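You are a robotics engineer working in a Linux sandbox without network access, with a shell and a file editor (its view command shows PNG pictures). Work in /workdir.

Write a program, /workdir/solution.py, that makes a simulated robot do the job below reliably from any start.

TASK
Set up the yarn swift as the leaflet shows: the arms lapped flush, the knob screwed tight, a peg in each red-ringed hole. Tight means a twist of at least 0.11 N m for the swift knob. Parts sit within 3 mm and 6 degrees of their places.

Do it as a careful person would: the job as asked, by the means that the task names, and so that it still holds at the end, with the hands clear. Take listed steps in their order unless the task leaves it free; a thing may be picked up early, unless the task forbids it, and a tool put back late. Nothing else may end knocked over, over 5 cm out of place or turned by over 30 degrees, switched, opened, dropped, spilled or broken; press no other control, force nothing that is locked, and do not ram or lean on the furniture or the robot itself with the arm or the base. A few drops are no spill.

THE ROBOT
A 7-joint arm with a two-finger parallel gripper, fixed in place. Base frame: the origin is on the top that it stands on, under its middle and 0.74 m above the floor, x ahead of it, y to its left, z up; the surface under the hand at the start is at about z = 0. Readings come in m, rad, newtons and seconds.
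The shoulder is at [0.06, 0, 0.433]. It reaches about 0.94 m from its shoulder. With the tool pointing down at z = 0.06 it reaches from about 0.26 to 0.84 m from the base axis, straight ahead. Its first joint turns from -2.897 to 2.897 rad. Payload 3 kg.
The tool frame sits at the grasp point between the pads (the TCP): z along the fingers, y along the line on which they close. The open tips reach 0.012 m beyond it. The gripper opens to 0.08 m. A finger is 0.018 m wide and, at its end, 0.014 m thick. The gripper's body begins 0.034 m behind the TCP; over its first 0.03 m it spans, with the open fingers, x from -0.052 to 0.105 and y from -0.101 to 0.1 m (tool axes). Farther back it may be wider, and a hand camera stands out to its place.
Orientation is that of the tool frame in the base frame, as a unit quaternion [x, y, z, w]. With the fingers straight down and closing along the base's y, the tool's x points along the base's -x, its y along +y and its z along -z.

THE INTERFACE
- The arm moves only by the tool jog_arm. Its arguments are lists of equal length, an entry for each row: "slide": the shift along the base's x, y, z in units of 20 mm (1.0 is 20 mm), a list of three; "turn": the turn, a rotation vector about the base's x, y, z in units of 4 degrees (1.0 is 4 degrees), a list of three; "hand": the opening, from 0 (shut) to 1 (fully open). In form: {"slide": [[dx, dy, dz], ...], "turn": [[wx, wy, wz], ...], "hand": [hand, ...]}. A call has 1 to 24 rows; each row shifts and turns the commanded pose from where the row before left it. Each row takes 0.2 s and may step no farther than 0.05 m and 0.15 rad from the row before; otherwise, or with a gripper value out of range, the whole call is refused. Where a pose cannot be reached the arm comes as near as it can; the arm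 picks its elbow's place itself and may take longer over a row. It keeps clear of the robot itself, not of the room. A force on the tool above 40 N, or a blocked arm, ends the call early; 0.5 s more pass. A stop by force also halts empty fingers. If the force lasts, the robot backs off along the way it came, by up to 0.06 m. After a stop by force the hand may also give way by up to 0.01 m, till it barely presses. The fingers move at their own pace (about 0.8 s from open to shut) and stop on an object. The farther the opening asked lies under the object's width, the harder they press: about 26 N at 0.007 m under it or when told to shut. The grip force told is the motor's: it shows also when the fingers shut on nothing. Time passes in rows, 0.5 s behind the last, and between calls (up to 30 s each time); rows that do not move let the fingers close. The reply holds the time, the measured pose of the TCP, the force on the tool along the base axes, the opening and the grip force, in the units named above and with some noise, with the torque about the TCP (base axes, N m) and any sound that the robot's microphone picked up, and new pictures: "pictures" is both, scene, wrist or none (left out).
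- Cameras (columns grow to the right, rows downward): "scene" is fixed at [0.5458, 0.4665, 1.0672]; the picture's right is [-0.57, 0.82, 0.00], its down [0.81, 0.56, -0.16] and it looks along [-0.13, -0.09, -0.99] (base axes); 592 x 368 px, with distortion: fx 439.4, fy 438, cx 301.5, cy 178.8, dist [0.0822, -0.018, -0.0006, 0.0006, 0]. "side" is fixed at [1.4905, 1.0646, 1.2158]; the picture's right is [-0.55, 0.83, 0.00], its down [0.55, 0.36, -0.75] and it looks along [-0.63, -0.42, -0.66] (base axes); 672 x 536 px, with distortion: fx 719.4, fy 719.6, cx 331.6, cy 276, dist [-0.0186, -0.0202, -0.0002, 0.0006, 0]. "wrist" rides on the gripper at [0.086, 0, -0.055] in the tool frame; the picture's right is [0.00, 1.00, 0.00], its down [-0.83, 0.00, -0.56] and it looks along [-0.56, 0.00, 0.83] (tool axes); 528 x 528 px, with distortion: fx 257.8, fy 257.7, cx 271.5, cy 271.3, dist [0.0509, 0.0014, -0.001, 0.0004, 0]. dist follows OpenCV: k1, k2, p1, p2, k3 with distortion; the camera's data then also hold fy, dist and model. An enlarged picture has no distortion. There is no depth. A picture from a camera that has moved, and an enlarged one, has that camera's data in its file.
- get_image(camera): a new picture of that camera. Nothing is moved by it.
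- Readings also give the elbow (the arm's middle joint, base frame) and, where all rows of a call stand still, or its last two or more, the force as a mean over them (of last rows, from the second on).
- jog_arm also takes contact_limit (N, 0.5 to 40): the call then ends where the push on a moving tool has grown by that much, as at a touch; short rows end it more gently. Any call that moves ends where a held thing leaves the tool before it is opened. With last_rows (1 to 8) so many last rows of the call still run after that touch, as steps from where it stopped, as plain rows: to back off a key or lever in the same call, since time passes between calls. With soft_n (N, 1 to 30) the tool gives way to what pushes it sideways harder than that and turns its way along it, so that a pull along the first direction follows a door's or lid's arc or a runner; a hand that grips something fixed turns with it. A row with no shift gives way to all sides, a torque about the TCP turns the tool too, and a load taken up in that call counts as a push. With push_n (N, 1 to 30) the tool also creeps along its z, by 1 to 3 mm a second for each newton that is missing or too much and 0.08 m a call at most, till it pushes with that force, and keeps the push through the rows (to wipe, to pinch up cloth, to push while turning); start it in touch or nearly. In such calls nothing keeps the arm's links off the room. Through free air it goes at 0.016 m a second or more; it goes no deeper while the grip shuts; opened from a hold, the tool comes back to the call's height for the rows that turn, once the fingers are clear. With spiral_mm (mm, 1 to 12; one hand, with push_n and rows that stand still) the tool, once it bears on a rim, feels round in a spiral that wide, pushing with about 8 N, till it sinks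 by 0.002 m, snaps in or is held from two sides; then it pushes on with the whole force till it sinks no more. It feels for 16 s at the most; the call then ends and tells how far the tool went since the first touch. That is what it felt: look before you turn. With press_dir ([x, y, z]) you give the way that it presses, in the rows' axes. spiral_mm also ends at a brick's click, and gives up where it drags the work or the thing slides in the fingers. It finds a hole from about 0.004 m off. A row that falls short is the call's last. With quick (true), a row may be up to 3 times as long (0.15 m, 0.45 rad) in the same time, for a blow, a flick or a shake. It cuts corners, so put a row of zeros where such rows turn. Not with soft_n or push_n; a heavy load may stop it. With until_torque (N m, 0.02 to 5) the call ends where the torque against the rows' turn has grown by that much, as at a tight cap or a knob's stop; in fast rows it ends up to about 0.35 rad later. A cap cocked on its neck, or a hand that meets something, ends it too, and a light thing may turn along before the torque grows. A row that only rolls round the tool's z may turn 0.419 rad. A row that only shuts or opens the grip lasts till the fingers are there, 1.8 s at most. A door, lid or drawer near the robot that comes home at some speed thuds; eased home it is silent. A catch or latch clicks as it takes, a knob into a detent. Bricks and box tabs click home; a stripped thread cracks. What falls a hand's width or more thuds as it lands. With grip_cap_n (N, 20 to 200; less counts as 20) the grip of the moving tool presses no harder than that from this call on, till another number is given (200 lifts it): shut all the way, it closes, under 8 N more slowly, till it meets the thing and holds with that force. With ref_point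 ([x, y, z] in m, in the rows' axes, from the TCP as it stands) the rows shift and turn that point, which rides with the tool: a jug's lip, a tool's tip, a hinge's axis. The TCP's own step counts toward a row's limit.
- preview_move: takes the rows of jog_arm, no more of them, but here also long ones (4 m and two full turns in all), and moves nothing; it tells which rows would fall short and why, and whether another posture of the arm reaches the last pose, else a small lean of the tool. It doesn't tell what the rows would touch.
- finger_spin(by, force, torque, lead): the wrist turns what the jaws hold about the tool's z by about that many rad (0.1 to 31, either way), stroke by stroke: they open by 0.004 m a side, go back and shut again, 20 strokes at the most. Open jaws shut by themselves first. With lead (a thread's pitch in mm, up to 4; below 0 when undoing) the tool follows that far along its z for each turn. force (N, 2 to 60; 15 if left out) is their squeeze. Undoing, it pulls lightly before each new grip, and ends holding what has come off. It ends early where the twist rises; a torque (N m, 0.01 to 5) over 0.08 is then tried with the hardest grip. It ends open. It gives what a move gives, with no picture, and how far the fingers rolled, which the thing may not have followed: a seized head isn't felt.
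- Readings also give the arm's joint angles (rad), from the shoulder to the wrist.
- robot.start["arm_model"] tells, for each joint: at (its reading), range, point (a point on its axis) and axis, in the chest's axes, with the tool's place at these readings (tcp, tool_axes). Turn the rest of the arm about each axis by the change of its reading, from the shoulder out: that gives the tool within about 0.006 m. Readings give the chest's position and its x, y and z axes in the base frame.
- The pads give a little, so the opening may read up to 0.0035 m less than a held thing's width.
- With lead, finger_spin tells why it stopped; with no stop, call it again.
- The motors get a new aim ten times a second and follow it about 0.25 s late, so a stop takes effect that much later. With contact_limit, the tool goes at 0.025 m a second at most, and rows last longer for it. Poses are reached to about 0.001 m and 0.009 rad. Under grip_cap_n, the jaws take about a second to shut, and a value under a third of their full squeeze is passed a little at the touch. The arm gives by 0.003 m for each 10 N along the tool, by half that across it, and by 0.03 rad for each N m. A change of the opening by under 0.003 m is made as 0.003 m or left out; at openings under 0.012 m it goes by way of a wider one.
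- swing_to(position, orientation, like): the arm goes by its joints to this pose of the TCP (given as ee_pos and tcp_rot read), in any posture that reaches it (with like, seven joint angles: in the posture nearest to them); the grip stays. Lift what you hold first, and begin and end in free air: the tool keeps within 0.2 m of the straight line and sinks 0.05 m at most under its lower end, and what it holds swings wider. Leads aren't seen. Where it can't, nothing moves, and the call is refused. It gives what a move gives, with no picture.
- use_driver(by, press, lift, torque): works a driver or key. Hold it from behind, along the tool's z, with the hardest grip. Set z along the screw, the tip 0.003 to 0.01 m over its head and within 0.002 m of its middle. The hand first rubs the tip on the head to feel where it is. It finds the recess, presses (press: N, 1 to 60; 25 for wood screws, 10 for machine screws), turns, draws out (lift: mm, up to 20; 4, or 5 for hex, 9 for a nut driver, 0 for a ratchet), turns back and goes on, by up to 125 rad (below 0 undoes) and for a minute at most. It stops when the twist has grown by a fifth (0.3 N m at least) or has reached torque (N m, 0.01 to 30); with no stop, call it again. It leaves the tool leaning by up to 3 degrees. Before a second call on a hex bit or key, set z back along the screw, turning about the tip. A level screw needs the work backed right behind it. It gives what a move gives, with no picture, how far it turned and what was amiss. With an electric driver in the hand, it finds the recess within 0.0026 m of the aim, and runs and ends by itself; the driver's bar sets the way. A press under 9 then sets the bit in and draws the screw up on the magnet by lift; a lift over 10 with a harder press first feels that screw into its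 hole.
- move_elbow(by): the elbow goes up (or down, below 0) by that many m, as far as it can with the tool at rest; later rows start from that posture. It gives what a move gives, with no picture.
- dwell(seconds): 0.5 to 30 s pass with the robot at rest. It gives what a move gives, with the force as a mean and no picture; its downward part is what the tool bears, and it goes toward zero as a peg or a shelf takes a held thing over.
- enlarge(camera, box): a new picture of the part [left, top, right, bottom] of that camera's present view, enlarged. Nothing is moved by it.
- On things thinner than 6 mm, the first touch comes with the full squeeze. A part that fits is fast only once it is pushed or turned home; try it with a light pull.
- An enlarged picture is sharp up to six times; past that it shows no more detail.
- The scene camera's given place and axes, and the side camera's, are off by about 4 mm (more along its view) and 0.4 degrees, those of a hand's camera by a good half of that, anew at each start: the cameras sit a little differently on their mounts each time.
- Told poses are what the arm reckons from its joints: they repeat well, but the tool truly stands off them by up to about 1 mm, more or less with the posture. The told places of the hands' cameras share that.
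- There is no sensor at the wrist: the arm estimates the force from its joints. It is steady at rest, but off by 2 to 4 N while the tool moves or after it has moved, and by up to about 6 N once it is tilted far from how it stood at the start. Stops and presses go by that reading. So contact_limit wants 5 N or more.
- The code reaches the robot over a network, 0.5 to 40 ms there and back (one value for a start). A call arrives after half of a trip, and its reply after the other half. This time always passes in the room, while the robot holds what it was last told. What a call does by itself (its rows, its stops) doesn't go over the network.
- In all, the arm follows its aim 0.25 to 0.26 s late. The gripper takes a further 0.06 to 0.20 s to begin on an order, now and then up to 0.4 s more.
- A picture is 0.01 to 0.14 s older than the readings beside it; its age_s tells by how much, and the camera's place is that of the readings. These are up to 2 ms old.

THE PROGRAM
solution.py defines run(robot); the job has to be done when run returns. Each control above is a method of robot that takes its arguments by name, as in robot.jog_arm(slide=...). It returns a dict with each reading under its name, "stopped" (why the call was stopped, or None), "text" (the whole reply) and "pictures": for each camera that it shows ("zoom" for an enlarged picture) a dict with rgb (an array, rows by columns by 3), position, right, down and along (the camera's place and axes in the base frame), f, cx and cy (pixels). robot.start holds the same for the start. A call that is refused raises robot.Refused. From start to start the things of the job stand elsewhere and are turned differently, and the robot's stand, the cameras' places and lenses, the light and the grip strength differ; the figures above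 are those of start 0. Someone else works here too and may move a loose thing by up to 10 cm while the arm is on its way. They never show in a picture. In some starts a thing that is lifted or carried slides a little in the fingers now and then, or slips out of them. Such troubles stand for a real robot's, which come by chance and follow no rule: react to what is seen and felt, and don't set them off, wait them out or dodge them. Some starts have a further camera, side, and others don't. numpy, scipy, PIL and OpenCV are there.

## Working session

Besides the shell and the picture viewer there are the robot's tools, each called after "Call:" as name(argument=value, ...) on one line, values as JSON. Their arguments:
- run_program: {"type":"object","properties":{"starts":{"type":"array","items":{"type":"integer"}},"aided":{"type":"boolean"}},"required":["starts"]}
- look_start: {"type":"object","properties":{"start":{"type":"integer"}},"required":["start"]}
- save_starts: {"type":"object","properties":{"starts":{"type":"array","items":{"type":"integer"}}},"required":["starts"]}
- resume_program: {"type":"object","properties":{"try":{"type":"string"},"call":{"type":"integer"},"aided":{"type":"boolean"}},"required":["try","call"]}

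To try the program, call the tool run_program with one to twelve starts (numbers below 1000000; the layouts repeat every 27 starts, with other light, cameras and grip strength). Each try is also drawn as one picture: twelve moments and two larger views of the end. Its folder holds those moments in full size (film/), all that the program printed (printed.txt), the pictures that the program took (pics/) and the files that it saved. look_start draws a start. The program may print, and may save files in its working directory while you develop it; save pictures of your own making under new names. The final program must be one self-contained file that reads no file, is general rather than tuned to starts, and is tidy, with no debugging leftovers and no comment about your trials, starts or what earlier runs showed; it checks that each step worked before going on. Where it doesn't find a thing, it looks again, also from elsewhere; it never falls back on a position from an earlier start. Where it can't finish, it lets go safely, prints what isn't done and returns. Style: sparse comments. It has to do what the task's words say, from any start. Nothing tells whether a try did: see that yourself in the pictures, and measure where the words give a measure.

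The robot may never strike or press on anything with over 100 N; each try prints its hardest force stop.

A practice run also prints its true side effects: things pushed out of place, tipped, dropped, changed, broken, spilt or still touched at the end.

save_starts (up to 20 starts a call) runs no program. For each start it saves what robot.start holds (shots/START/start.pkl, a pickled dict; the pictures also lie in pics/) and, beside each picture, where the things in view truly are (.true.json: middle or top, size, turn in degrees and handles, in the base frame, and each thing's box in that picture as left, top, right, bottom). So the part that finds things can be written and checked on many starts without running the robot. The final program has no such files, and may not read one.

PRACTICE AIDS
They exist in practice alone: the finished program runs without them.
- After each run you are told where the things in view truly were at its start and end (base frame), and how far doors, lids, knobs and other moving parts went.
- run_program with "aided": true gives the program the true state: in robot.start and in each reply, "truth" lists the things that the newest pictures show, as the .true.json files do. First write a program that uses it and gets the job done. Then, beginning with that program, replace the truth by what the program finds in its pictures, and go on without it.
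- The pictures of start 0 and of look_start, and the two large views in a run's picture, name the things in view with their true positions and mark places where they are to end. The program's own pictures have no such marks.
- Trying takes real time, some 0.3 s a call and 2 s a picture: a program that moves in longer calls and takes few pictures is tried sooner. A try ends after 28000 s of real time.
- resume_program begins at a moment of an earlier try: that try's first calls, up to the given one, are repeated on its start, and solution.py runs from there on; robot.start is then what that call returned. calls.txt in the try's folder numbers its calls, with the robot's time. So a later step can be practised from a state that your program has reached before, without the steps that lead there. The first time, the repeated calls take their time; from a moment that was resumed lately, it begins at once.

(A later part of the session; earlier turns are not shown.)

```bash
cd /workdir/dev; cat src/h_job.py
```

```text
# ---------------------------------------------------------------- handling

REGRASP, DRAG = 200.0, 600.0
SEATS = {'ring': RING_SEAT, 'lower arm': ARM_SEAT, 'upper arm': ARM_SEAT, 'knob': THREAD_START}
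ENDS = (Frame(), upright((0, 0, 0), np.pi))
HOLES = tuple(product(ARMS, (-PEG_RADIUS, PEG_RADIUS)))


class Handler(Scout):
    """Gets each part into the fingers in a way that lets it be set on its seat."""

    def __init__(self, robot):
        super().__init__(robot)
        self.angle, self.hole = 0.0, HOLES[0]

    def on_spindle(self, height, yaw=0.0):
        return upright(self.at['foot'].p + UP * height, yaw)

    def crossed(self, angle):
        """The bench as it will be with both arms on."""
        return self.bench.supposing({arm: self.on_spindle(ARM_SEAT, angle + k * np.pi / 2) for k, arm in enumerate(ARMS)})

    def seat(self, name, at):
        if name in PEGS:
            arm, x = self.hole
            return upright(at[arm]((x, 0, 0.018)) * FLAT + UP * (CROSS_TOP - TENON), bearing(at[arm].R[:, 0]))
        return self.on_spindle(SEATS[name], bearing(at[ARMS[0]].R[:, 1]) if name == ARMS[1] else self.angle)

    def plan(self, bench, name):
        """The cost and the number of the best grasp, counting the placing that follows from it."""
        kind, frame = KINDS[name], bench.at[name]
        poses, sequels = grasps(kind, frame), {}
        costs = bench.grasp_costs(name) + 0.2 * abs(poses[:, 3] - self.hand.pose[3])
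        for k in np.flatnonzero(costs < min(costs.min() + REGRASP, BLOCKED)):
            held = gripped(kind, poses[k], frame)
            tilt = round(upright_tilt(held), 1)
            if tilt not in sequels:
                sequels[tilt] = min(bench.placing_costs(name, held, self.seat(name, bench.at)).min(),
                                    REGRASP + 100 * abs(tilt) * (name not in ARMS))
            costs[k] += sequels[tilt]
        return costs.min(), np.argmin(costs)

    def pick(self, name):
        for _ in range(10):
            cost, choice = self.plan(self.bench, name)
            if cost >= REGRASP:
                self.inspect(name)
                self.spin_cross(lambda bench, _: min(self.plan(bench, name)[0], DRAG + bench.press_costs(name).min()))
                cost, choice = self.plan(self.bench, name)
            if cost >= BLOCKED:
                self.drag(name)
            elif self.grasp(name, choice):
                return
        raise Trouble(f'the {name} could not be grasped')

    def grasp(self, name, choice):
        """Come down over a part, measuring it twice on the way, and take it by the chosen grasp.

        Returns False where the part turns out to lie otherwise than planned for.
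        """
        kind, low = KINDS[name], 3 if name in PEGS else 2
        pose = grasps(kind, self.at[name])[choice]
        self.hand.asked = kind.opening
        self.travel(shaft(pose)[-1])
        for high in (True, False):
            seen = self.locate(name)
            aim = grasps(kind, self.at[name])[choice]
            if (not seen or length((aim - pose) * [1, 1, 1, 0.1, 0]) > 0.012
                    or self.bench.approach_costs(aim[None], kind.opening, [name])[0] >= BLOCKED):
                break
            pose = aim
            if high and self.hand.feel(shaft(pose)[low:][::-1], 12):
                break
        else:
            self.hand.move(shaft(pose)[low], within=0.001)
            if self.take(name, pose):
                return True
            seen = False
        self.hand.follow(shaft(pose)[-1:])
        if not seen:
            self.look_again(name)
        return False

    def take(self, name, pose):
        """From just above the pose: go down, shut the fingers and lift. Returns whether they hold the part."""
        if not self.hand.feel([pose], 10):
            self.held = gripped(KINDS[name], self.hand.pose, self.at[name])
            self.shut_on(name)
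        self.hand.rise()
        return self.holding is not None

    def shut_on(self, name):
        """Shut the fingers. Returns whether they hold the part; if not, they open again."""
        self.hand.grip(0.0)
        if abs(self.hand.opening - KINDS[name].width + 0.001) < 0.0025:
            self.hand.width, self.holding = self.hand.opening, name
            self.racked = [peg for peg in self.racked if peg != name]
            del self.at[name]
        else:
            self.hand.grip(KINDS[name].opening)
        return self.holding is not None

    def release(self, frame):
        name, self.holding = self.holding, None
        self.at[name] = frame
        if name in PEGS and self.held(KINDS[name].middle)[2] > 0.0085 and frame.R[2, 2] > 0.9:
            self.wipe_off(name, frame.R[:, 0])
        else:
            self.hand.grip(KINDS[name].opening)
        self.hand.rise()

    def wipe_off(self, peg, along):
        """A peg whose head has slid down to the pads can cling to one; let its hole pull it off."""
        self.hand.grip(0.05)
        pose = self.hand.pose
        sides = pose + np.outer([0.016, -0.016], np.r_[along, 0, 0])
        for side in sides[self.bench.cost(sides, 0.05, [peg]) < BLOCKED]:
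            self.hand.feel([side], 10)
        self.hand.follow([pose], step=0.008)

    def drag(self, name):
        """Draw a part to where it can be grasped, with the shut fingers pressed on it; an arm on edge topples."""
        kind, frame = KINDS[name], self.at[name]
        costs = self.bench.press_costs(name)
        choices = np.argsort(costs)[:30]
        poses, best = presses(kind, frame)[choices], (BLOCKED, None, None)
        for span, angle in product((0.035, 0.07, 0.11), AROUND[::3]):
            pull = span * heading(angle)
            if self.bench.clearances(name, [Frame(pull * share) @ frame for share in (0.3, 0.6, 1)]).min() > 0.002:
                after, shift = self.bench.supposing({name: Frame(pull) @ frame}), np.r_[pull, 0, 0]
                totals = (costs[choices] + self.bench.cost(poses + shift / 2, 0.0, [name])
                          + after.approach_costs(poses + shift, 0.0, [name])) / 3
                totals += min(after.grasp_costs(name, TILTS[::3]).min(), REGRASP) + 40 * span
                totals += 500 * cKDTree(self.spots()).query((frame(kind.centre) + pull) * FLAT)[0]
                totals += 20 * (name in ARMS) * heading(angle) @ frame.R[:, 2]
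                best = min(best, (totals.min(), poses[np.argmin(totals)], pull), key=lambda plan: plan[0])
        if best[0] >= BLOCKED / 3:
            raise Trouble(f'there is no room to get at the {name}')
        _, pose, pull = best
        self.hand.asked = 0.0
        self.travel(shaft(pose)[-1])
        if not self.hand.feel(shaft(pose)[1:][::-1], 12) and self.hand.feel([raised(pose, -0.012)], 5):
            pressed = raised(self.hand.pose, -0.0012)
            self.hand.follow([pressed], [pressed + np.r_[pull, 0, 0]], step=0.005)
            self.at[name] = Frame(pull) @ frame
        self.hand.rise()
        self.hand.asked = kind.opening
        self.inspect(name)

    def spots(self):
        """Points of the table among which the parts were laid out."""
        points = grid(np.arange(-0.3, 0.9, 0.025), np.arange(-0.9, 0.9, 0.025), [0])
        return points[self.room.find_simplex(points[:, :2]) >= 0]

    def put_down(self):
        """Lay the held part on a free spot, as nearly upright as can be and ready for its next grasp."""
        name, kind = self.holding, KINDS[self.holding]
        wanted = wrap(upright_tilt(self.held) - kind.pitches)
        tilts = np.clip(wanted, -0.5, 0.85)
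        rest = np.argmin(np.maximum(abs(wanted - tilts), 0.4))
        overturned = name in ARMS and rest > 0
        bench = self.crossed(self.angle) if name == 'knob' and ARMS[1] not in self.built else self.bench
        spots = self.spots()
        spots = spots[np.argsort(abs(length((spots - SHOULDER) * FLAT) - 0.55) + length(spots - self.hand.pose[:3]) / 2)]
        places = list(product(spots[bench.gap(spots) > 0.04], AROUND[::1 if name in ARMS else 4]))

        def frames(tilt):
            return [kind.lay(spot, tool_axes([0, 0, 0, yaw, tilt]) @ self.held.R) for spot, yaw in places]

        lying = frames(wanted[rest])
        inside = [self.room.find_simplex(frame(kind.box * [0.9, 0, 1])[:, :2]).min() >= 0 for frame in lying]
        places = [place for place, good in zip(places, inside & (bench.clearances(name, lying) > 0.015)) if good][:400]
        if not places:
            raise Trouble(f'there is no room to put the {name} down')
        lying = frames(wanted[rest])
        poses = poses_of([(frame @ self.held.inverse()).p for frame in frames(tilts[rest])],
                         np.array([yaw for _, yaw in places]), tilts[rest])
        costs = bench.approach_costs(poses, kind.opening, load=self.load) + 5 * length(poses[:, :3] - self.hand.pose[:3])
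        if overturned:
            costs += np.minimum(*(self.somersault_costs(lying, end) for end in ENDS))
        best = (BLOCKED, None)
        for _ in range(10):
            k = np.argmin(costs)
            if costs[k] + 20 < best[0]:
                best = min(best, (costs[k] + (0 if overturned else self.plan(bench.supposing({name: lying[k]}), name)[0]), k),
                           key=lambda plan: plan[0])
            costs[length((poses - poses[k]) * [1, 1, 0, 0.05 * (name != 'knob'), 0]) < 0.06] = np.inf
        choice = best[1]
        if choice is None:
            raise Trouble(f'there is no room to put the {name} down')
        self.travel(shaft(poses[choice])[-1])
        self.hand.feel([*shaft(poses[choice])[::-1], raised(poses[choice], -0.01)], 6)
        self.release(lying[choice])
        if kind.pitches[rest] or tilts[rest] != wanted[rest]:
            self.find(name)
        if overturned:
            self.overturn(name)

    def somersault_costs(self, frames, end):
        ways = np.array([somersault(frame @ end) for frame in frames])
        swing = np.vstack([(frame @ end)(grid(np.linspace(-0.42, 0.2, 12), [0], [0])) * FLAT + UP * 0.18 for frame in frames])
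        return (self.bench.cost(ways.reshape(-1, 5), 0.05, ARMS).reshape(len(frames), -1).max(1)
                + crowding(self.bench.gap(swing) - 0.04).reshape(len(frames), -1).max(1))

    def overturn(self, name):
        """Turn an arm that lies with its notch the wrong way end over end."""
        self.inspect(name)
        frame = self.at[name]
        cost, end = min(((self.somersault_costs([frame], end)[0], end) for end in ENDS), key=lambda plan: plan[0])
        if frame.R[2, 2] > -0.9 or cost >= BLOCKED:
            return
        way = somersault(frame @ end)
        self.hand.asked = KINDS[name].opening
        self.travel(shaft(way[0])[-1])
        self.hand.move(shaft(way[0])[2], within=0.001)
        if self.take(name, way[0]):
            self.hand.follow(way[1:3], way[3:4], step=0.02)
            self.hand.feel(way[4:], 20)
            self.release(frame @ OVERTURNED)
            self.inspect(name)


# ---------------------------------------------------------------- the job

class Job(Handler):
    """The steps of the leaflet."""

    def plan_cross(self):
        """Choose the cross's turn that leaves most room for all later steps."""
        def placing(bench, name, seat):
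            kind, frame = KINDS[name], Frame(MIDDLE)
            return min(bench.placing_costs(name, gripped(kind, grasps(kind, frame, [0.0])[0], frame), seat).min(), 60)

        plans = []
        for angle in np.arange(12) * np.pi / 24:
            bench = self.crossed(angle)
            total = min(bench.grasp_costs('knob', TILTS[::3]).min(), 15)
            for arm in ARMS:
                total += 3 * placing(bench, arm, bench.at[arm]) + crowding(bench.clearances(arm, [bench.at[arm]], ['foot', 'ring', *ARMS])[0] / 3)
            total += sum(placing(bench, PEGS[0], bench.at[arm] @ Frame((x, 0, 0.003))) for arm, x in HOLES)
            for yaw in (angle, angle + np.pi / 2):
                half_built = self.bench.supposing({ARMS[0]: self.on_spindle(ARM_SEAT, yaw)})
                plans.append((total + min(half_built.grasp_costs(ARMS[1], TILTS[:5]).min(), 60), yaw))
        self.angle = min(plans)[1]

    def prepare_cross(self):
        """Tell the arms apart, choose the cross's turn, and move the knob away if that would shut it in."""
        if not self.holding:
            self.inspect(ARMS[0])
            self.plan_cross()
            if self.crossed(self.angle).grasp_costs('knob').min() < self.bench.grasp_costs('knob').min() + 15:
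                return True
            self.pick('knob')
        self.put_down()
        return True

    def measure_seat(self, name):
        if name in PEGS:
            arm, x = self.hole
            return self.measure_cross(arm, (x, 0, 0.018))
        return self.measure_foot() and (name != ARMS[1] or self.measure_cross(ARMS[0]))

    def insert(self):
        """Lower the held part onto its seat, aiming by the wrist camera.

        Returns False where the way that it is held leaves no room for that.
        """
        name, kind = self.holding, KINDS[self.holding]
        depth = TENON + 0.004 if name in PEGS else SPINDLE_TOP - SEATS[name]
        lift = 0.02 if name in ARMS else 0.0
        for _ in range(8):
            seat = self.seat(name, self.at)
            poses, costs = placings(kind, self.held, seat), self.bench.placing_costs(name, self.held, seat)
            if name in PEGS:
                costs += 3 * abs(np.sin(poses[:, 3] - bearing(seat.R[:, 0])))
            choice = np.argmin(costs + 0.2 * abs(poses[:, 3] - self.hand.pose[3]))
            if costs[choice] >= BLOCKED:
                return False
            self.travel(within_reach(raised(poses[choice], depth + 0.014 + lift)))
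            self.measure_held()
            if lift or abs(upright_tilt(self.held) - poses[choice, 4]) > 0.1:
                lift = 0.0
                continue
            if not self.measure_seat(name):
                self.find_swift()
                if name == ARMS[0]:
                    self.plan_cross()
                continue
            pose = placings(kind, self.held, self.seat(name, self.at))[choice]
            if length((pose - poses[choice]) * [1, 1, 1, 0.1, 0.1]) > 0.012:
                continue
            self.hand.move(raised(pose, depth + 0.004), step=0.01, within=0.0004)
            for force in (6, 8):
                self.hand.feel([raised(pose, -0.004)], force)
                if self.hand.pose[2] - pose[2] < 0.0035:
                    return True
            self.hand.follow([raised(pose, depth + 0.014)], step=0.01)
        return False

    def bring(self, name):
        """Fetch a part and lower it onto its seat. Returns whether it is there, still held."""
        if not self.holding:
            self.pick(name)
        if self.insert():
            return True
        self.put_down()
        return False

    def leave(self, sunk=0.0):
        """Let go of the held part. Returns whether it is then seen on its seat, or that far below it."""
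        def seat():
            return Frame(-UP * sunk) @ self.seat(name, self.at)

        def seated(frame):
            return length(frame.p - seat().p) < (0.005 if peg else 0.003) and frame.R[2, 2] > np.cos(0.1)

        name, peg = self.holding, self.holding in PEGS
        self.release(seat())
        views = [self.hand.zoom(seat().p + UP * (0.05 if peg else 0.01), 0.06)] + [self.hand.look() for _ in range(name in ARMS)]
        for view in views:
            self.hide_others(view, [name], seat().p[2] + (0.025 if peg else 0.004))
        frame, quality, _ = fit(views, SEATED_PEG if peg else KINDS[name].shape, seat(), [0.0007, 0.0007, 0.005, 0.03, 0.03, 0.03], 0.006)
        if quality < 0.5 or not seated(frame):
            if self.shut_on(name):
                return False
            self.find_swift()
            if not self.identify(name, [seat(), Frame(UP * 0.009) @ seat()]):
                self.find(name)
            if not seated(self.at[name]):
                return False
        self.at[name] = seat()
        self.built.append(name)
        return True

    def mount(self, *names):
        """Seat the one of these parts that is easiest to take."""
        name = self.holding or min(names, key=lambda name: self.bench.grasp_costs(name, TILTS[::3]).min())
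        return self.bring(name) and self.leave()

    def tighten(self):
        """Screw the knob home, from a square grasp on the spindle's axis."""
        kind, pose = KINDS['knob'], self.hand.pose
        square = np.r_[grasps(kind, self.on_spindle(THREAD_START), [0.0])[0, :3], pose[3], 0]
        self.hand.width, self.holding = 0.0, None
        if length((pose - square) * [1, 1, 0.5, 0, 0.06]) > 0.002:
            self.hand.grip(kind.opening)
            self.hand.move(square, step=0.008, within=0.0005)
        for _ in range(4):
            reply = self.hand.robot.finger_spin(by=25, force=15, torque=KNOB_TORQUE, lead=THREAD_PITCH_MM)
            self.hand.note(reply, touch=True)
            if 'torque asked for' in (reply['stopped'] or ''):
                self.holding = 'knob'
                if self.leave(THREAD_START - KNOB_SEAT):
                    return
                break
        raise Trouble('the knob does not come down tight')

    def recover(self):
        """Find the part that has slipped out of the fingers; it may have fallen onto its seat."""
        name, self.holding = self.holding, None
        seat, last = self.seat(name, self.at), (tool_frame(self.hand.pose) @ self.held)(KINDS[name].centre)
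        self.at[name] = upright(last * FLAT)
        self.hand.grip(KINDS[name].opening)
        if length((last - seat.p) * FLAT) > 0.03 or not self.identify(name, [seat, Frame(UP * 0.009) @ seat]):
            self.look_again(name)

    def persist(self, step, *names):
        """Repeat a step until it has worked; after a mishap, first see where things are now."""
        for _ in range(7):
            try:
                if step(*names):
                    return
            except Mishap as mishap:
                print(f'Trying again: {mishap}')
                self.hand.rise()
                if self.holding and not self.hand.width:
                    self.recover()
                self.find_swift()
        raise Trouble('a step failed again and again')

    def work(self):
        self.take_bearings()
        self.persist(self.mount, 'ring')
        self.persist(self.prepare_cross)
        for arm in ARMS:
            self.persist(self.mount, arm)
        self.persist(self.bring, 'knob')
        self.tighten()
        for self.hole in HOLES:
            self.persist(self.mount, *(peg for peg in PEGS if peg not in self.built))

    def stand_down(self):
        """Let go of anything still held, and take the hand away."""
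        with suppress(Trouble, self.hand.robot.Refused):
            if self.holding and self.hand.width:
                self.put_down()
        with suppress(Trouble, self.hand.robot.Refused):
            if self.holding and self.hand.width:
                self.hand.feel([raised(self.hand.pose, -self.hand.pose[2])], 6)
        with suppress(Trouble, self.hand.robot.Refused):
            self.holding = None
            self.hand.grip(max(self.hand.asked, min(self.hand.opening + 0.019, 0.08)))
            self.hand.rise()
            self.hover(self.hand.pose[:3], 0.35)


def run(robot):
    job = Job(robot)
    try:
        job.work()
    except (Trouble, robot.Refused) as trouble:
        missing = [name for name in (*SEATS, *PEGS) if name not in job.built]
        print(f'Not done: {trouble}. Not fitted: {", ".join(missing)}.')
    job.stand_down()
```

```bash
cd /workdir/dev; cat dbg.py; cat snap.py; cat st.py; cat rp.py; cat pv.py; cat sub.py; cat build.py; ls /workdir; ls /workdir/runs | tail -30
```

```text
# ---- dev harness
import pickle as _pk, os as _os, time as _time, traceback as _tb, functools as _ft
np.set_printoptions(precision=4, suppress=True, linewidth=200)
class _Rec:
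    def __init__(s, robot):
        s.r=robot; s.start=robot.start; s.Refused=robot.Refused; s.n=0; s.f=open('log.pkl','wb'); s.put('start',{},robot.start); s.truth={}; s.t=0
    def put(s,name,kw,r):
        r=dict(r); r['pictures']={k:dict(v,rgb=cv2.imencode('.png',v['rgb'])[1]) for k,v in (r.get('pictures') or {}).items()}
        _pk.dump((name,kw,r),s.f); s.f.flush()
    def __getattr__(s,name):
        def call(**kw):
            r=getattr(s.r,name)(**kw); s.n+=1; s.put(name,kw,r); _note(s,name,kw,r); return r
        return call
def _note(s,name,kw,r):
    s.t=r.get('t',s.t)
    for t in r.get('truth') or []:
        o=s.truth.get(t['name'])
        if o and t['centre'][2]<.045 and t['name'] in('thrust ring','swift knob','swift foot') and length(np.subtract(o[0]['centre'],t['centre']))>.003 and o[0]['centre'][2]<.045: print(f'   #{s.n} MOVED',t['name'],o[0]['centre'],t['centre'])
    for n in set(t['name'] for t in r.get('truth') or []): s.truth[n]=[t for t in r['truth'] if t['name']==n]
    odd=[l for l in r['text'].split('\n') if 'reach' in l]
    if r.get('stopped') or odd or name=='finger_spin': print(f'   #{s.n} t{s.t} {name}',r.get('ee_pos'),'F',r.get('wrist_force'),'op',r.get('opening'),str(r.get('stopped'))[:90],[o[:120] for o in odd],r.get('fingers rolled',''),r.get('joint angles') if odd else '')
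_R=[None]; _D=[0]
_print=print
def print(*a):
    if type(_R[0]).__name__=='Replay': _print(*a)
    else:
        with open('log.txt','a') as f: _print(*a,file=f)
def _fr(f): return f'{np.round(f.p*1000,1)} y{np.degrees(bearing(f.R[:,0])):.1f} t{np.round(np.degrees(f.R[:2,2]),1)}'
def _trace(cls,name,after=None):
    old=getattr(cls,name)
    @_ft.wraps(old)
    def new(self,*a,**k):
        args=[x for x in a if isinstance(x,(str,float,int))]
        if not after: print(' '*_D[0]+f'> {name}{args} #{_R[0].n} t{_R[0].t}')
        _D[0]+=1
        try: r=old(self,*a,**k)
        finally: _D[0]-=1
        if after: print(' '*_D[0]+f'{name}{args} #{_R[0].n} ->',r if isinstance(r,(bool,np.bool_,float)) else '',after(self,*a))
        return r
    setattr(cls,name,new)
_fit=fit; _Q=[]; _F=[0]
def fit(views,shape,guess,*a,**k):
    r=_fit(views,shape,guess,*a,**k); _Q.append(round(float(r[1]),2))
    _F[0]=r[0]
    if 'HOOK' in globals(): HOOK(views,shape,guess,r)
    return r
def _q():
    q=list(_Q); _Q.clear(); return f'q{q}'
def _near(f,key):
    T=[t for n,l in _R[0].truth.items() if key.split()[-1] in n or key.split()[0] in n for t in l if 'lantern' not in n]
    if not T: return ''
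    t=min(T,key=lambda t:length((np.array(t['centre'])-f.p)[:2])); return f" truth {t['centre']} y{t['yaw']} t{t['tilt']}"
def _at(s,n): return (_fr(s.at[n])+_near(s.at[n],n) if n in s.at else 'none')+' '+_q()
for _n in ('survey','calibrate','pick','drag','put_down','insert','find','find_swift','tighten','release','spin_cross','wipe_off','overturn','inspect','look_again','prepare_cross','mount','stand_down'): _trace(Job,_n)
_trace(Job,'survey',lambda s:''.join(f'\n    {n} {_fr(f)}' for n,f in s.at.items())+f'\n    fixtures {[(len(c),np.round(c.mean(0),2)) for c,m in s.bench.fixtures[2:]]} '+_q())
_trace(Job,'calibrate',lambda s:f'{s.hand.wrist_shift.p*1000} {Rotation.from_matrix(s.hand.wrist_shift.R).as_rotvec()} '+_at(s,'foot'))
_trace(Job,'plan_cross',lambda s:f'{np.degrees(s.angle):.0f}')
_trace(Job,'locate',lambda s,n:_at(s,n)+f' pose {s.hand.pose} q3 {s.hand.state["joint angles"][2]}')
_trace(Job,'measure_held',lambda s:f'{np.round(s.held.p*1000,1)} up {np.round(np.degrees(s.held.R[:2,2]),1)} '+_q()+f' pose {s.hand.pose} q3 {s.hand.state["joint angles"][2]}')
_trace(Job,'measure_foot',lambda s:_at(s,'foot'))
_trace(Job,'measure_cross',lambda s,n,*a:_at(s,n))
_trace(Job,'leave',lambda s,*n:_q()+' fit '+_fr(_F[0]))
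_trace(Job,'identify',lambda s,n,g:(_fr(s.at[n])+f' up {s.at[n].R[:,2]}'+_near(s.at[n],n) if n in s.at else 'none')+f' q{max(_Q)}'+_q()[:0])
_trace(Job,'take_bearings',lambda s:f'scene {s.hand.scene_shift*1000} rack '+_at(s,'rack'))
_plan=Job.plan
def _pl(s,b,n):
    t=_time.process_time(); r=_plan(s,b,n)
    if b is s.bench: print(' '*_D[0]+f'plan {n} {r[0]:.1f} {grasps(KINDS[n],b.at[n])[r[1]]} cpu {_time.process_time()-t:.1f}')
    return r
Job.plan=_pl
_work=Job.work
def _wk(s):
    try: _work(s)
    except Exception as e:
        print(_tb.format_exc()[-600:]); _print(repr(e)[:200])
        for c in ('wrist','scene'): _R[0].get_image(camera=c)
        raise
Job.work=_wk
_run=run
def run(robot):
    _R[0]=robot if type(robot).__name__=='Replay' else _Rec(robot); t0=_time.process_time()
    try: _run(_R[0])
    except Exception as e:
        print(_tb.format_exc()[-700:]); _print(repr(e))
        for c in ('wrist','scene'): _R[0].get_image(camera=c)
        print([(t['name'],t['centre'],t['tilt']) for l in _R[0].truth.values() for t in l if 'lantern' not in t['name']])
    print('calls',_R[0].n,'t',_R[0].t,'cpu',round(_time.process_time()-t0))
"""snap(run, n): Job of the current code, with the state that the run's own code had after call n (at next call)"""
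import rp,pickle,os,io,contextlib,numpy as np,build
G=build.load(); globals().update(G)
np.set_printoptions(precision=3,suppress=True,linewidth=190)
def state(run,n):
    p=f'/tmp/snap_{run}_{n}.pkl'
    if not os.path.exists(p):
        O=rp.load(run); R=rp.Replay(run,O,n); jobs=[]; init=O['Job'].__init__
        def new(s,r): init(s,r); jobs.append(s)
        O['Job'].__init__=new; O['print']=lambda *a:0
        with contextlib.redirect_stdout(io.StringIO()):
            try: O['run'](R)
            except rp.End: pass
        j=jobs[0]; fr=lambda f:f and (f.p,f.R)
        pickle.dump(dict(start=R.start,at={k:fr(f) for k,f in j.at.items()},fix=j.bench.fixtures[2:],held=fr(j.held),plain={k:getattr(j,k) for k in ('holding','built','angle','racked','leaflets','room','arms_told_apart','hole')},
          hand={k:getattr(j.hand,k) for k in ('scene_shift','tone','asked','width')},state={k:v for k,v in j.hand.state.items() if k!='pictures'},shift=fr(j.hand.wrist_shift),truth=R.truth),open(p,'wb'))
    return pickle.load(open(p,'rb'))
class Rb:
    def __init__(s,start): s.start=start
def snap(run,n):
    S=state(run,n); j=Job(Rb(S['start'])); j.at.update({k:Frame(*f) for k,f in S['at'].items()}); j.bench.fixtures+=S['fix']; j.held=S['held'] and Frame(*S['held'])
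    vars(j).update(S['plain']); vars(j.hand).update(S['hand']); j.hand.state,j.hand.wrist_shift,j.truth=S['state'],Frame(*S['shift']),S['truth']; return j
def why(j,pose,opening,skip=()):
    b=j.bench; out=[f'spare {b.chain.solve(pose[None])[1][0]:.2f}']; f=tool_frame(pose); boxes=HAND_BOXES+finger_boxes(opening)
    names=['stand','base']+[f'fix{k}' for k in range(len(b.fixtures)-2)]+[n for n in b.at if n not in skip]
    for n,(c,m) in zip(names,b.obstacles(skip)):
        l=f.inverse()(c); g=[length(l-np.clip(l,*x)).min()-m for x in boxes]
        if min(g)<.012: out.append(f'{n}:box{np.argmin(g)} {min(g)*1000:.0f}')
    return ' '.join(out)
import sys,glob,re
for a in sys.argv[1:]:
  for d in sorted(glob.glob(f'/workdir/runs/{a}*')):
    try: T=open(d+'/log.txt').read().split('\n')
    except Exception: continue
    o=[]; cur=''
    for l in T:
        m=re.search(r"> (pick|find|find_swift|drag|put_down|look_again|overturn|inspect|spin_cross|wipe_off)\[(.*?)\] #(\d+)",l)
        if m and m[1]=='pick': cur=m[2].strip("'"); first=None; o.append(f'|{cur}#{m[3]}')
        elif m: o.append(f"{m[1]}({m[2].strip(chr(39))})#{m[3]}")
        m=re.search(r"measure_held\[\] #(\d+) -> (\w+) \[(.*?)\] up \[(.*?)\] q\[(.*?)\]",l)
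        if m:
            n=len(m[5].split(','))
            if n>1 or m[2]=='False': o.append(f'SLID#{m[1]}{"" if m[2]=="True" else "!"}[{" ".join(m[3].split())};{m[4].split()[0]}]')
        m=re.search(r"#(\d+) MOVED (.*?) \[.*\] \[(.*)\]",l)
        if m and float(m[3].split(',')[2])<(.02 if 'foot' not in m[2] else 1): o.append(f'MOVED({m[2]})#{m[1]}')
        m=re.search(r"#(\d+) t\S+ (\w+) (\[.*?\]).*left the tool",l)
        if m: o.append(f'DROP#{m[1]}{m[3]}')
        m=re.search(r"(locate|measure_foot|measure_cross|leave|identify)\[.*?\] #(\d+) -> False",l)
        if m: o.append(f'no-{m[1]}#{m[2]}')
        if 'out of reach' in l or 'cannot reach' in l: o.append('REACH'+l.split()[0])
        if l.startswith('<run_path>') or re.match(r'\w*Error',l) or l.startswith('calls') or l.startswith('Not done') or l.startswith('Trying'): o.append(l.replace('<run_path>.',''))
    print(d.split('/')[-1],' '.join(o)[:900])
"""replay: rp.py RUN [call numbers to draw...] ; draws last fit made after each given call"""
import sys,pickle,glob,os,numpy as np,cv2,importlib
sys.path.insert(0,'/workdir/dev')
def readlog(run):
    f=open(glob.glob(f'/workdir/runs/{run}/log.pkl')[0],'rb'); L=[]
    while True:
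        try: L.append(pickle.load(f))
        except Exception: return L
def dec(r): return dict(r,pictures={k:dict(v,rgb=cv2.imdecode(v['rgb'],1)) for k,v in r['pictures'].items()})
class End(BaseException): pass
class Replay:
    class Refused(Exception): pass
    def __init__(s,run,G,stop=None): s.L=readlog(run); s.start=dec(s.L[0][2]); s.n=0; s.t=0; s.truth={}; s.G=G; s.stop=stop
    def __getattr__(s,name):
        def call(**kw):
            s.n+=1
            if s.n>=len(s.L) or (s.stop and s.n>s.stop) or s.L[s.n][0]!=name: print('replay ends at',s.n,name); raise End()
            r=dec(s.L[s.n][2]); s.G['_note'](s,name,kw,r); return r
        return call
def load(run=None):
    import build
    src=open(glob.glob(f'/workdir/runs/{run}/solution.py')[0]).read() if run else build.src+open('/workdir/dev/dbg.py').read()
    open('/tmp/sol_rp.py','w').write(src); G={}; exec(compile(src,'/tmp/sol_rp.py','exec'),G); return G
def draw(G,v,shape,frame,size=528,tag=''):
    sc=size/v.rgb.shape[0]
    im=cv2.resize(np.uint8(255*(v.rgb[:,:,::-1]/255)**.7*(0.7+0.3*v.seen[...,None])),None,fx=sc,fy=sc,interpolation=cv2.INTER_CUBIC)
    for c,P,n in v.outline(shape,frame):
        u=v.project(frame(P)); q,ok=v.edges(frame(P),n,c,.001)
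        for a,b,o in zip(u,q,ok):
            good=o and np.linalg.norm(a-b)<max(1,.0003*v.zoom(frame(P)))
            cv2.circle(im,tuple(((a+.5)*sc*16-8).astype(int)),16,(0,255,0) if good else (0,0,255),-1,cv2.LINE_AA,4)
    cv2.putText(im,tag,(4,16),0,.5,(0,255,255),1); return im[:,:size] if im.shape[1]>=size else np.pad(im,((0,0),(0,size-im.shape[1]),(0,0)))
def grid(ims,out='/workdir/view/r.png',cols=3):
    ims=list(ims); cols=min(cols,len(ims))
    while len(ims)%cols: ims.append(ims[0]*0)
    cv2.imwrite(out,np.vstack([np.hstack(ims[k:k+cols]) for k in range(0,len(ims),cols)]))
if __name__=='__main__':
    run=sys.argv[1]; own=os.environ.get('OWN'); want=[int(a) for a in sys.argv[2:]]; G=load(run if own else None); R=Replay(run,G,max(want) if want else None); got={}
    def hook(views,shape,guess,r):
        if R.n in want and (R.n not in got or r[1]>=got[R.n][0]): got[R.n]=(r[1],[draw(G,v,shape,r[0],int(os.environ.get('S',440)),f'#{R.n} q{r[1]:.2f}') for v in views])
    G['HOOK']=hook
    try: G['run'](R)
    except End: pass
    if got: grid([i for k in sorted(got) for i in got[k][1]],cols=4)
"""pv.py RUN [first last] : contact sheet of a run's own pictures"""
import sys,glob,cv2,rp
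fs=sorted(glob.glob(f'/workdir/runs/{sys.argv[1]}/pics/*.png')); a,b=(int(x) for x in sys.argv[2:4]) if len(sys.argv)>2 else (0,99); S=int(sys.argv[4]) if len(sys.argv)>4 else 400
ims=[]
for f in fs[a:b]:
    im=cv2.resize(cv2.imread(f),(S,S)); im=((im/255)**.7*255).astype('uint8'); cv2.putText(im,f.split('/')[-1],(4,16),0,.5,(0,255,255),1); ims.append(im)
rp.grid(ims,cols=1600//S)
def sub(p,a,b,n=1):
    p='/workdir/dev/src/'+p; s=open(p).read(); assert s.count(a)==n,(p,a,s.count(a)); open(p,'w').write(s.replace(a,b))
def between(p,a,b,new):
    p='/workdir/dev/src/'+p; s=open(p).read(); assert s.count(a)==1,(p,a,s.count(a)); i=s.index(a); j=s.index(b,i+len(a)) if b else len(s); open(p,'w').write(s[:i]+new+s[j:])
import glob,sys
src=''.join(open(f).read() for f in sorted(glob.glob('/workdir/dev/src/*.py'))).rstrip('\n')+'\n'
def load():
    g={}; open('/tmp/sol.py','w').write(src); exec(compile(src,'/tmp/sol.py','exec'),g); return g
if __name__=='__main__':
    extra=''.join(open('/workdir/dev/'+a).read() for a in sys.argv[1:])
    open('/workdir/solution.py','w').write(src+extra); print(src.count('\n'),'lines')
dev
pics
runs
shots
solution.py
start0
view
022_start8
022_start9
023_start1
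023_start11
023_start21
023_start22
023_start23
023_start24
023_start25
023_start26
023_start34
023_start5
023_start8
023_start9
024_start34
025_start34
026_start34
027_start1
028_start0
028_start1
028_start11
028_start12
028_start15
028_start16
028_start17
028_start21
028_start30
028_start34
028_start38
028_start48
```

```bash
cd /workdir/runs; ls 028_start1; cut -c1-220 028_start1/log.txt | sed -n '1,400p' | tail -120
```

```text
calls.txt
film
film.png
log.pkl
log.txt
pics
printed.txt
solution.py
 leave[] #125 -> True q[0.97] fit [563.1  69.4  49. ] y82.7 t[ 0.3 -0.3]
> mount['upper arm'] #125 t170.8
 > pick['upper arm'] #125 t170.8
  plan upper arm 1006.1 [ 0.2362 -0.1774  0.0144  2.5656  0.1   ] cpu 0.1
  > inspect['upper arm'] #125 t170.8
   locate['upper arm'] #133 -> True [ 264.8 -191.5    0. ] y147.4 t[0. 0.] truth [0.265, -0.192, 0.009] y147.0 t180 q[0.97, 0.89, 0.89] pose [ 0.296  -0.2258  0.1701 -1.568  -0.0057] q3 -0.084
  > spin_cross[] #133 t179.0
   plan upper arm 1005.7 [ 0.2931 -0.2096  0.0144 -0.5696  0.1   ] cpu 0.1
  plan upper arm 1005.7 [ 0.2931 -0.2096  0.0144 -0.5696  0.1   ] cpu 0.1
  > drag['upper arm'] #133 t179.0
   #142 t221.6 jog_arm [0.2654, -0.192, 0.0304] F [1.2, -0.4, 0.0] op 0.0 stopped in row 6: the force on the tool changed by as much as was asked; the commanded pos []  
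   #143 t222.9 jog_arm [0.2665, -0.1926, 0.0304] F [-3.0, -0.9, 1.7] op 0.0 stopped in row 4: the force on the tool passed its limit at 40 N (the readings are from af []  
Trying again: the arm was stopped: stopped in row 4: the force on the tool passed its limit at 40 N (the readings are from after the stop); the commanded pose is now the measured one
> find_swift[] #144 t225.2
 measure_foot[] #152 -> True [562.2  69.8   0. ] y3.2 t[0. 0.] truth [0.563, 0.069, 0.041] y-87.0 t0 q[1.0]
 measure_cross['lower arm'] #153 -> True [562.6  70.   49. ] y82.7 t[ 0.7 -0. ] truth [0.563, 0.069, 0.058] y83.0 t0 q[0.11, 0.12, 0.12, 0.11, 0.15, 0.15, 0.19, 0.32, 0.94, 0.35, 0.2, 0.17, 0.15, 0.17, 0.15, 0.13, 0.13]
> mount['upper arm'] #153 t235.4
 > pick['upper arm'] #153 t235.4
  plan upper arm 1005.3 [ 0.2366 -0.1734  0.0144  2.5719  0.1   ] cpu 0.1
  > inspect['upper arm'] #153 t235.4
   locate['upper arm'] #162 -> True [ 264.7 -191.9    0. ] y147.4 t[0. 0.] truth [0.265, -0.192, 0.009] y147.0 t180 q[0.94, 0.89, 0.89] pose [ 0.2989 -0.223   0.1703  2.0944 -0.0017] q3 -0.059
  > spin_cross[] #162 t247.6
   plan upper arm 1005.3 [ 0.2365 -0.1738  0.0144  2.5719  0.1   ] cpu 0.1
  plan upper arm 1005.3 [ 0.2365 -0.1738  0.0144  2.5719  0.1   ] cpu 0.1
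  > drag['upper arm'] #162 t247.6
   #165 t278.0 jog_arm [0.2651, -0.1922, 0.0303] F [0.5, -3.7, -0.1] op 0.0 stopped in row 6: the force on the tool changed by as much as was asked; the commanded pos []  
   #166 t280.1 jog_arm [0.2852, -0.2041, 0.0301] F [-2.1, -2.1, -0.2] op 0.0 stopped in row 8: the force on the tool passed its limit at 40 N (the readings are from af []  
Trying again: the arm was stopped: stopped in row 8: the force on the tool passed its limit at 40 N (the readings are from after the stop); the commanded pose is now the measured one
> find_swift[] #167 t282.4
 measure_foot[] #175 -> True [562.2  69.7   0. ] y3.2 t[0. 0.] truth [0.563, 0.069, 0.041] y-87.0 t0 q[0.98]
 measure_cross['lower arm'] #176 -> True [562.6  69.8  48.9] y82.7 t[ 0.7 -0. ] truth [0.563, 0.069, 0.058] y83.0 t0 q[0.1, 0.15, 0.12, 0.12, 0.14, 0.15, 0.18, 0.3, 0.95, 0.34, 0.22, 0.18, 0.17, 0.19, 0.19, 0.16, 0.13]
> mount['upper arm'] #176 t293.4
 > pick['upper arm'] #176 t293.4
  plan upper arm 1005.3 [ 0.2365 -0.1738  0.0144  2.5719  0.1   ] cpu 0.1
  > inspect['upper arm'] #176 t293.4
   locate['upper arm'] #185 -> True [ 267.4 -192.4    0. ] y147.3 t[0. 0.] truth [0.268, -0.193, 0.009] y147.0 t180 q[0.95, 0.92, 0.93] pose [ 0.2984 -0.224   0.1695  2.0944 -0.0017] q3 -0.073
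  > spin_cross[] #185 t305.9
   plan upper arm 1005.3 [ 0.2392 -0.1743  0.0144  2.5716  0.1   ] cpu 0.1
  plan upper arm 1005.3 [ 0.2392 -0.1743  0.0144  2.5716  0.1   ] cpu 0.1
  > drag['upper arm'] #185 t305.9
   #188 t337.5 jog_arm [0.2681, -0.1929, 0.0302] F [-1.5, 0.7, 1.2] op 0.0 stopped in row 6: the force on the tool changed by as much as was asked; the commanded pos []  
   #189 t339.2 jog_arm [0.2806, -0.2, 0.0304] F [0.9, -1.2, -0.2] op 0.0 stopped in row 7: the force on the tool passed its limit at 40 N (the readings are from af []  
Trying again: the arm was stopped: stopped in row 7: the force on the tool passed its limit at 40 N (the readings are from after the stop); the commanded pose is now the measured one
> find_swift[] #190 t341.5
 measure_foot[] #198 -> True [562.3  69.5   0. ] y3.2 t[0. 0.] truth [0.563, 0.069, 0.041] y-87.0 t0 q[0.98]
 measure_cross['lower arm'] #199 -> True [562.7  69.7  48.8] y82.7 t[ 0.8 -0. ] truth [0.563, 0.069, 0.058] y83.0 t0 q[0.12, 0.14, 0.12, 0.1, 0.14, 0.17, 0.18, 0.32, 0.96, 0.36, 0.25, 0.17, 0.17, 0.15, 0.16, 0.14, 0.15]
> mount['upper arm'] #199 t351.8
 > pick['upper arm'] #199 t351.8
  plan upper arm 1005.3 [ 0.2392 -0.1743  0.0144  2.5716  0.1   ] cpu 0.1
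  > inspect['upper arm'] #199 t351.8
   locate['upper arm'] #208 -> True [ 269.2 -193.4    0. ] y147.4 t[0. 0.] truth [0.27, -0.194, 0.009] y147.0 t180 q[0.96, 0.93, 0.93] pose [ 0.2992 -0.2218  0.1696  2.0944 -0.0017] q3 -0.063
  > spin_cross[] #208 t363.3
   plan upper arm 1005.3 [ 0.241  -0.1753  0.0144  2.5718  0.1   ] cpu 0.2
  plan upper arm 1005.3 [ 0.241  -0.1753  0.0144  2.5718  0.1   ] cpu 0.1
  > drag['upper arm'] #208 t363.3
   #211 t395.6 jog_arm [0.2699, -0.1938, 0.0301] F [0.0, 0.0, 0.7] op 0.0 stopped in row 6: the force on the tool changed by as much as was asked; the commanded pos []  
   #212 t397.1 jog_arm [0.2769, -0.1983, 0.0301] F [-0.3, 0.6, 1.1] op 0.0 stopped in row 6: the force on the tool passed its limit at 40 N (the readings are from af []  
Trying again: the arm was stopped: stopped in row 6: the force on the tool passed its limit at 40 N (the readings are from after the stop); the commanded pose is now the measured one
> find_swift[] #213 t399.4
 measure_foot[] #221 -> True [562.3  69.5   0. ] y3.2 t[0. 0.] truth [0.563, 0.069, 0.041] y-87.0 t0 q[1.0]
 measure_cross['lower arm'] #222 -> True [562.7  69.7  49. ] y82.7 t[ 0.8 -0. ] truth [0.563, 0.069, 0.058] y83.0 t0 q[0.1, 0.13, 0.13, 0.12, 0.14, 0.18, 0.18, 0.29, 0.95, 0.35, 0.24, 0.19, 0.18, 0.17, 0.17, 0.14, 0.13]
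> mount['upper arm'] #222 t408.5
 > pick['upper arm'] #222 t408.5
  plan upper arm 1005.3 [ 0.241  -0.1753  0.0144  2.5718  0.1   ] cpu 0.1
  > inspect['upper arm'] #222 t408.5
   locate['upper arm'] #231 -> True [ 271.6 -194.6    0. ] y147.3 t[0. 0.] truth [0.272, -0.195, 0.009] y147.0 t180 q[0.95, 0.92, 0.93] pose [ 0.2998 -0.2223  0.1703  2.0944  0.001 ] q3 -0.126
  > spin_cross[] #231 t421.3
   plan upper arm 1005.3 [ 0.2433 -0.1765  0.0144  2.5716  0.1   ] cpu 0.1
  plan upper arm 1005.3 [ 0.2433 -0.1765  0.0144  2.5716  0.1   ] cpu 0.1
  > drag['upper arm'] #231 t421.3
   #234 t454.2 jog_arm [0.2715, -0.1954, 0.0302] F [-0.9, 1.5, 0.8] op 0.0 stopped in row 6: the force on the tool changed by as much as was asked; the commanded pos []  
   #235 t456.5 jog_arm [0.2972, -0.1953, 0.0304] F [-0.5, -1.0, -0.3] op 0.0 stopped in row 9: the force on the tool passed its limit at 40 N (the readings are from af []  
Trying again: the arm was stopped: stopped in row 9: the force on the tool passed its limit at 40 N (the readings are from after the stop); the commanded pose is now the measured one
> find_swift[] #236 t458.8
 measure_foot[] #245 -> True [562.3  69.7   0. ] y3.2 t[0. 0.] truth [0.563, 0.069, 0.041] y-87.0 t0 q[1.0]
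 measure_cross['lower arm'] #246 -> True [562.7  69.9  49. ] y82.7 t[ 0.8 -0.1] truth [0.563, 0.069, 0.058] y83.0 t0 q[0.1, 0.12, 0.13, 0.11, 0.13, 0.14, 0.17, 0.31, 0.94, 0.36, 0.27, 0.18, 0.17, 0.18, 0.17, 0.14, 0.15]
> mount['upper arm'] #246 t470.1
 > pick['upper arm'] #246 t470.1
  plan upper arm 1005.3 [ 0.2433 -0.1765  0.0144  2.5716  0.1   ] cpu 0.1
  > inspect['upper arm'] #246 t470.1
   locate['upper arm'] #256 -> True [ 283.5 -193.4    0. ] y146.9 t[0. 0.] truth [0.284, -0.194, 0.009] y147.0 t180 q[0.5, 0.98, 0.98] pose [ 0.3008 -0.2217  0.1692  2.0899  0.    ] q3 -0.11
  > spin_cross[] #256 t483.5
   plan upper arm 1005.3 [ 0.2554 -0.1751  0.0144  2.5632  0.1   ] cpu 0.1
  plan upper arm 1005.3 [ 0.2554 -0.1751  0.0144  2.5632  0.1   ] cpu 0.1
  > drag['upper arm'] #256 t483.5
   #260 t517.9 jog_arm [0.2839, -0.1932, 0.0305] F [1.1, -0.6, -2.6] op 0.0 stopped in row 6: the force on the tool passed its limit at 40 N (the readings are from af []  
   #261 t519.2 jog_arm [0.2871, -0.1952, 0.0304] F [-0.4, 1.0, 0.9] op 0.0 stopped in row 4: the force on the tool passed its limit at 40 N (the readings are from af []  
Trying again: the arm was stopped: stopped in row 4: the force on the tool passed its limit at 40 N (the readings are from after the stop); the commanded pose is now the measured one
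> find_swift[] #262 t521.5
 measure_foot[] #270 -> True [562.3  69.6   0. ] y3.2 t[0. 0.] truth [0.563, 0.069, 0.041] y-87.0 t0 q[1.0]
 measure_cross['lower arm'] #271 -> True [562.7  69.8  48.7] y82.7 t[ 0.7 -0. ] truth [0.563, 0.069, 0.058] y83.0 t0 q[0.12, 0.12, 0.13, 0.14, 0.14, 0.16, 0.18, 0.3, 0.94, 0.35, 0.21, 0.18, 0.18, 0.16, 0.16, 0.15, 0.14]
> mount['upper arm'] #271 t531.8
 > pick['upper arm'] #271 t531.8
  plan upper arm 1005.3 [ 0.2554 -0.1751  0.0144  2.5632  0.1   ] cpu 0.1
  > inspect['upper arm'] #271 t531.8
   locate['upper arm'] #280 -> True [ 284.  -193.3    0. ] y146.9 t[0. 0.] truth [0.284, -0.194, 0.009] y147.0 t180 q[0.92, 0.91, 0.95] pose [ 0.3078 -0.2139  0.17    2.0926  0.    ] q3 -0.044
  > spin_cross[] #280 t544.9
   plan upper arm 1005.3 [ 0.2559 -0.1749  0.0144  2.5638  0.1   ] cpu 0.1
  plan upper arm 1005.3 [ 0.2559 -0.1749  0.0144  2.5638  0.1   ] cpu 0.1
  > drag['upper arm'] #280 t544.9
   #284 t578.2 jog_arm [0.2846, -0.1934, 0.0304] F [1.0, -3.1, 1.5] op 0.0 stopped in row 6: the force on the tool changed by as much as was asked; the commanded pos []  
   #285 t579.6 jog_arm [0.288, -0.1956, 0.03] F [-0.3, -1.6, -2.0] op 0.0 stopped in row 5: the force on the tool passed its limit at 40 N (the readings are from af []  
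Trying again: the arm was stopped: stopped in row 5: the force on the tool passed its limit at 40 N (the readings are from after the stop); the commanded pose is now the measured one
> find_swift[] #286 t581.9
 measure_foot[] #294 -> True [562.4  69.6   0. ] y3.2 t[0. 0.] truth [0.563, 0.069, 0.041] y-87.0 t0 q[1.0]
 measure_cross['lower arm'] #295 -> True [562.8  69.7  48.8] y82.7 t[ 0.7 -0. ] truth [0.563, 0.069, 0.058] y83.0 t0 q[0.09, 0.12, 0.12, 0.12, 0.14, 0.17, 0.19, 0.32, 0.94, 0.37, 0.24, 0.18, 0.18, 0.18, 0.14, 0.14, 0.16]
Traceback (most recent call last):
  File "solution.py", line 1755, in _wk
    try: _work(s)
         ~~~~~^^^
  File "solution.py", line 1652, in work
    self.persist(self.mount, arm)
    ~~~~~~~~~~~~^^^^^^^^^^^^^^^^^
  File "solution.py", line 1645, in persist
    raise Trouble('a step failed again and again')
<run_path>.Trouble: a step failed again and again

Not done: a step failed again and again. Not fitted: upper arm, knob, peg 1, peg 2, peg 3, peg 4.
> stand_down[] #297 t592.3
calls 302 t 602.9 cpu 221
```

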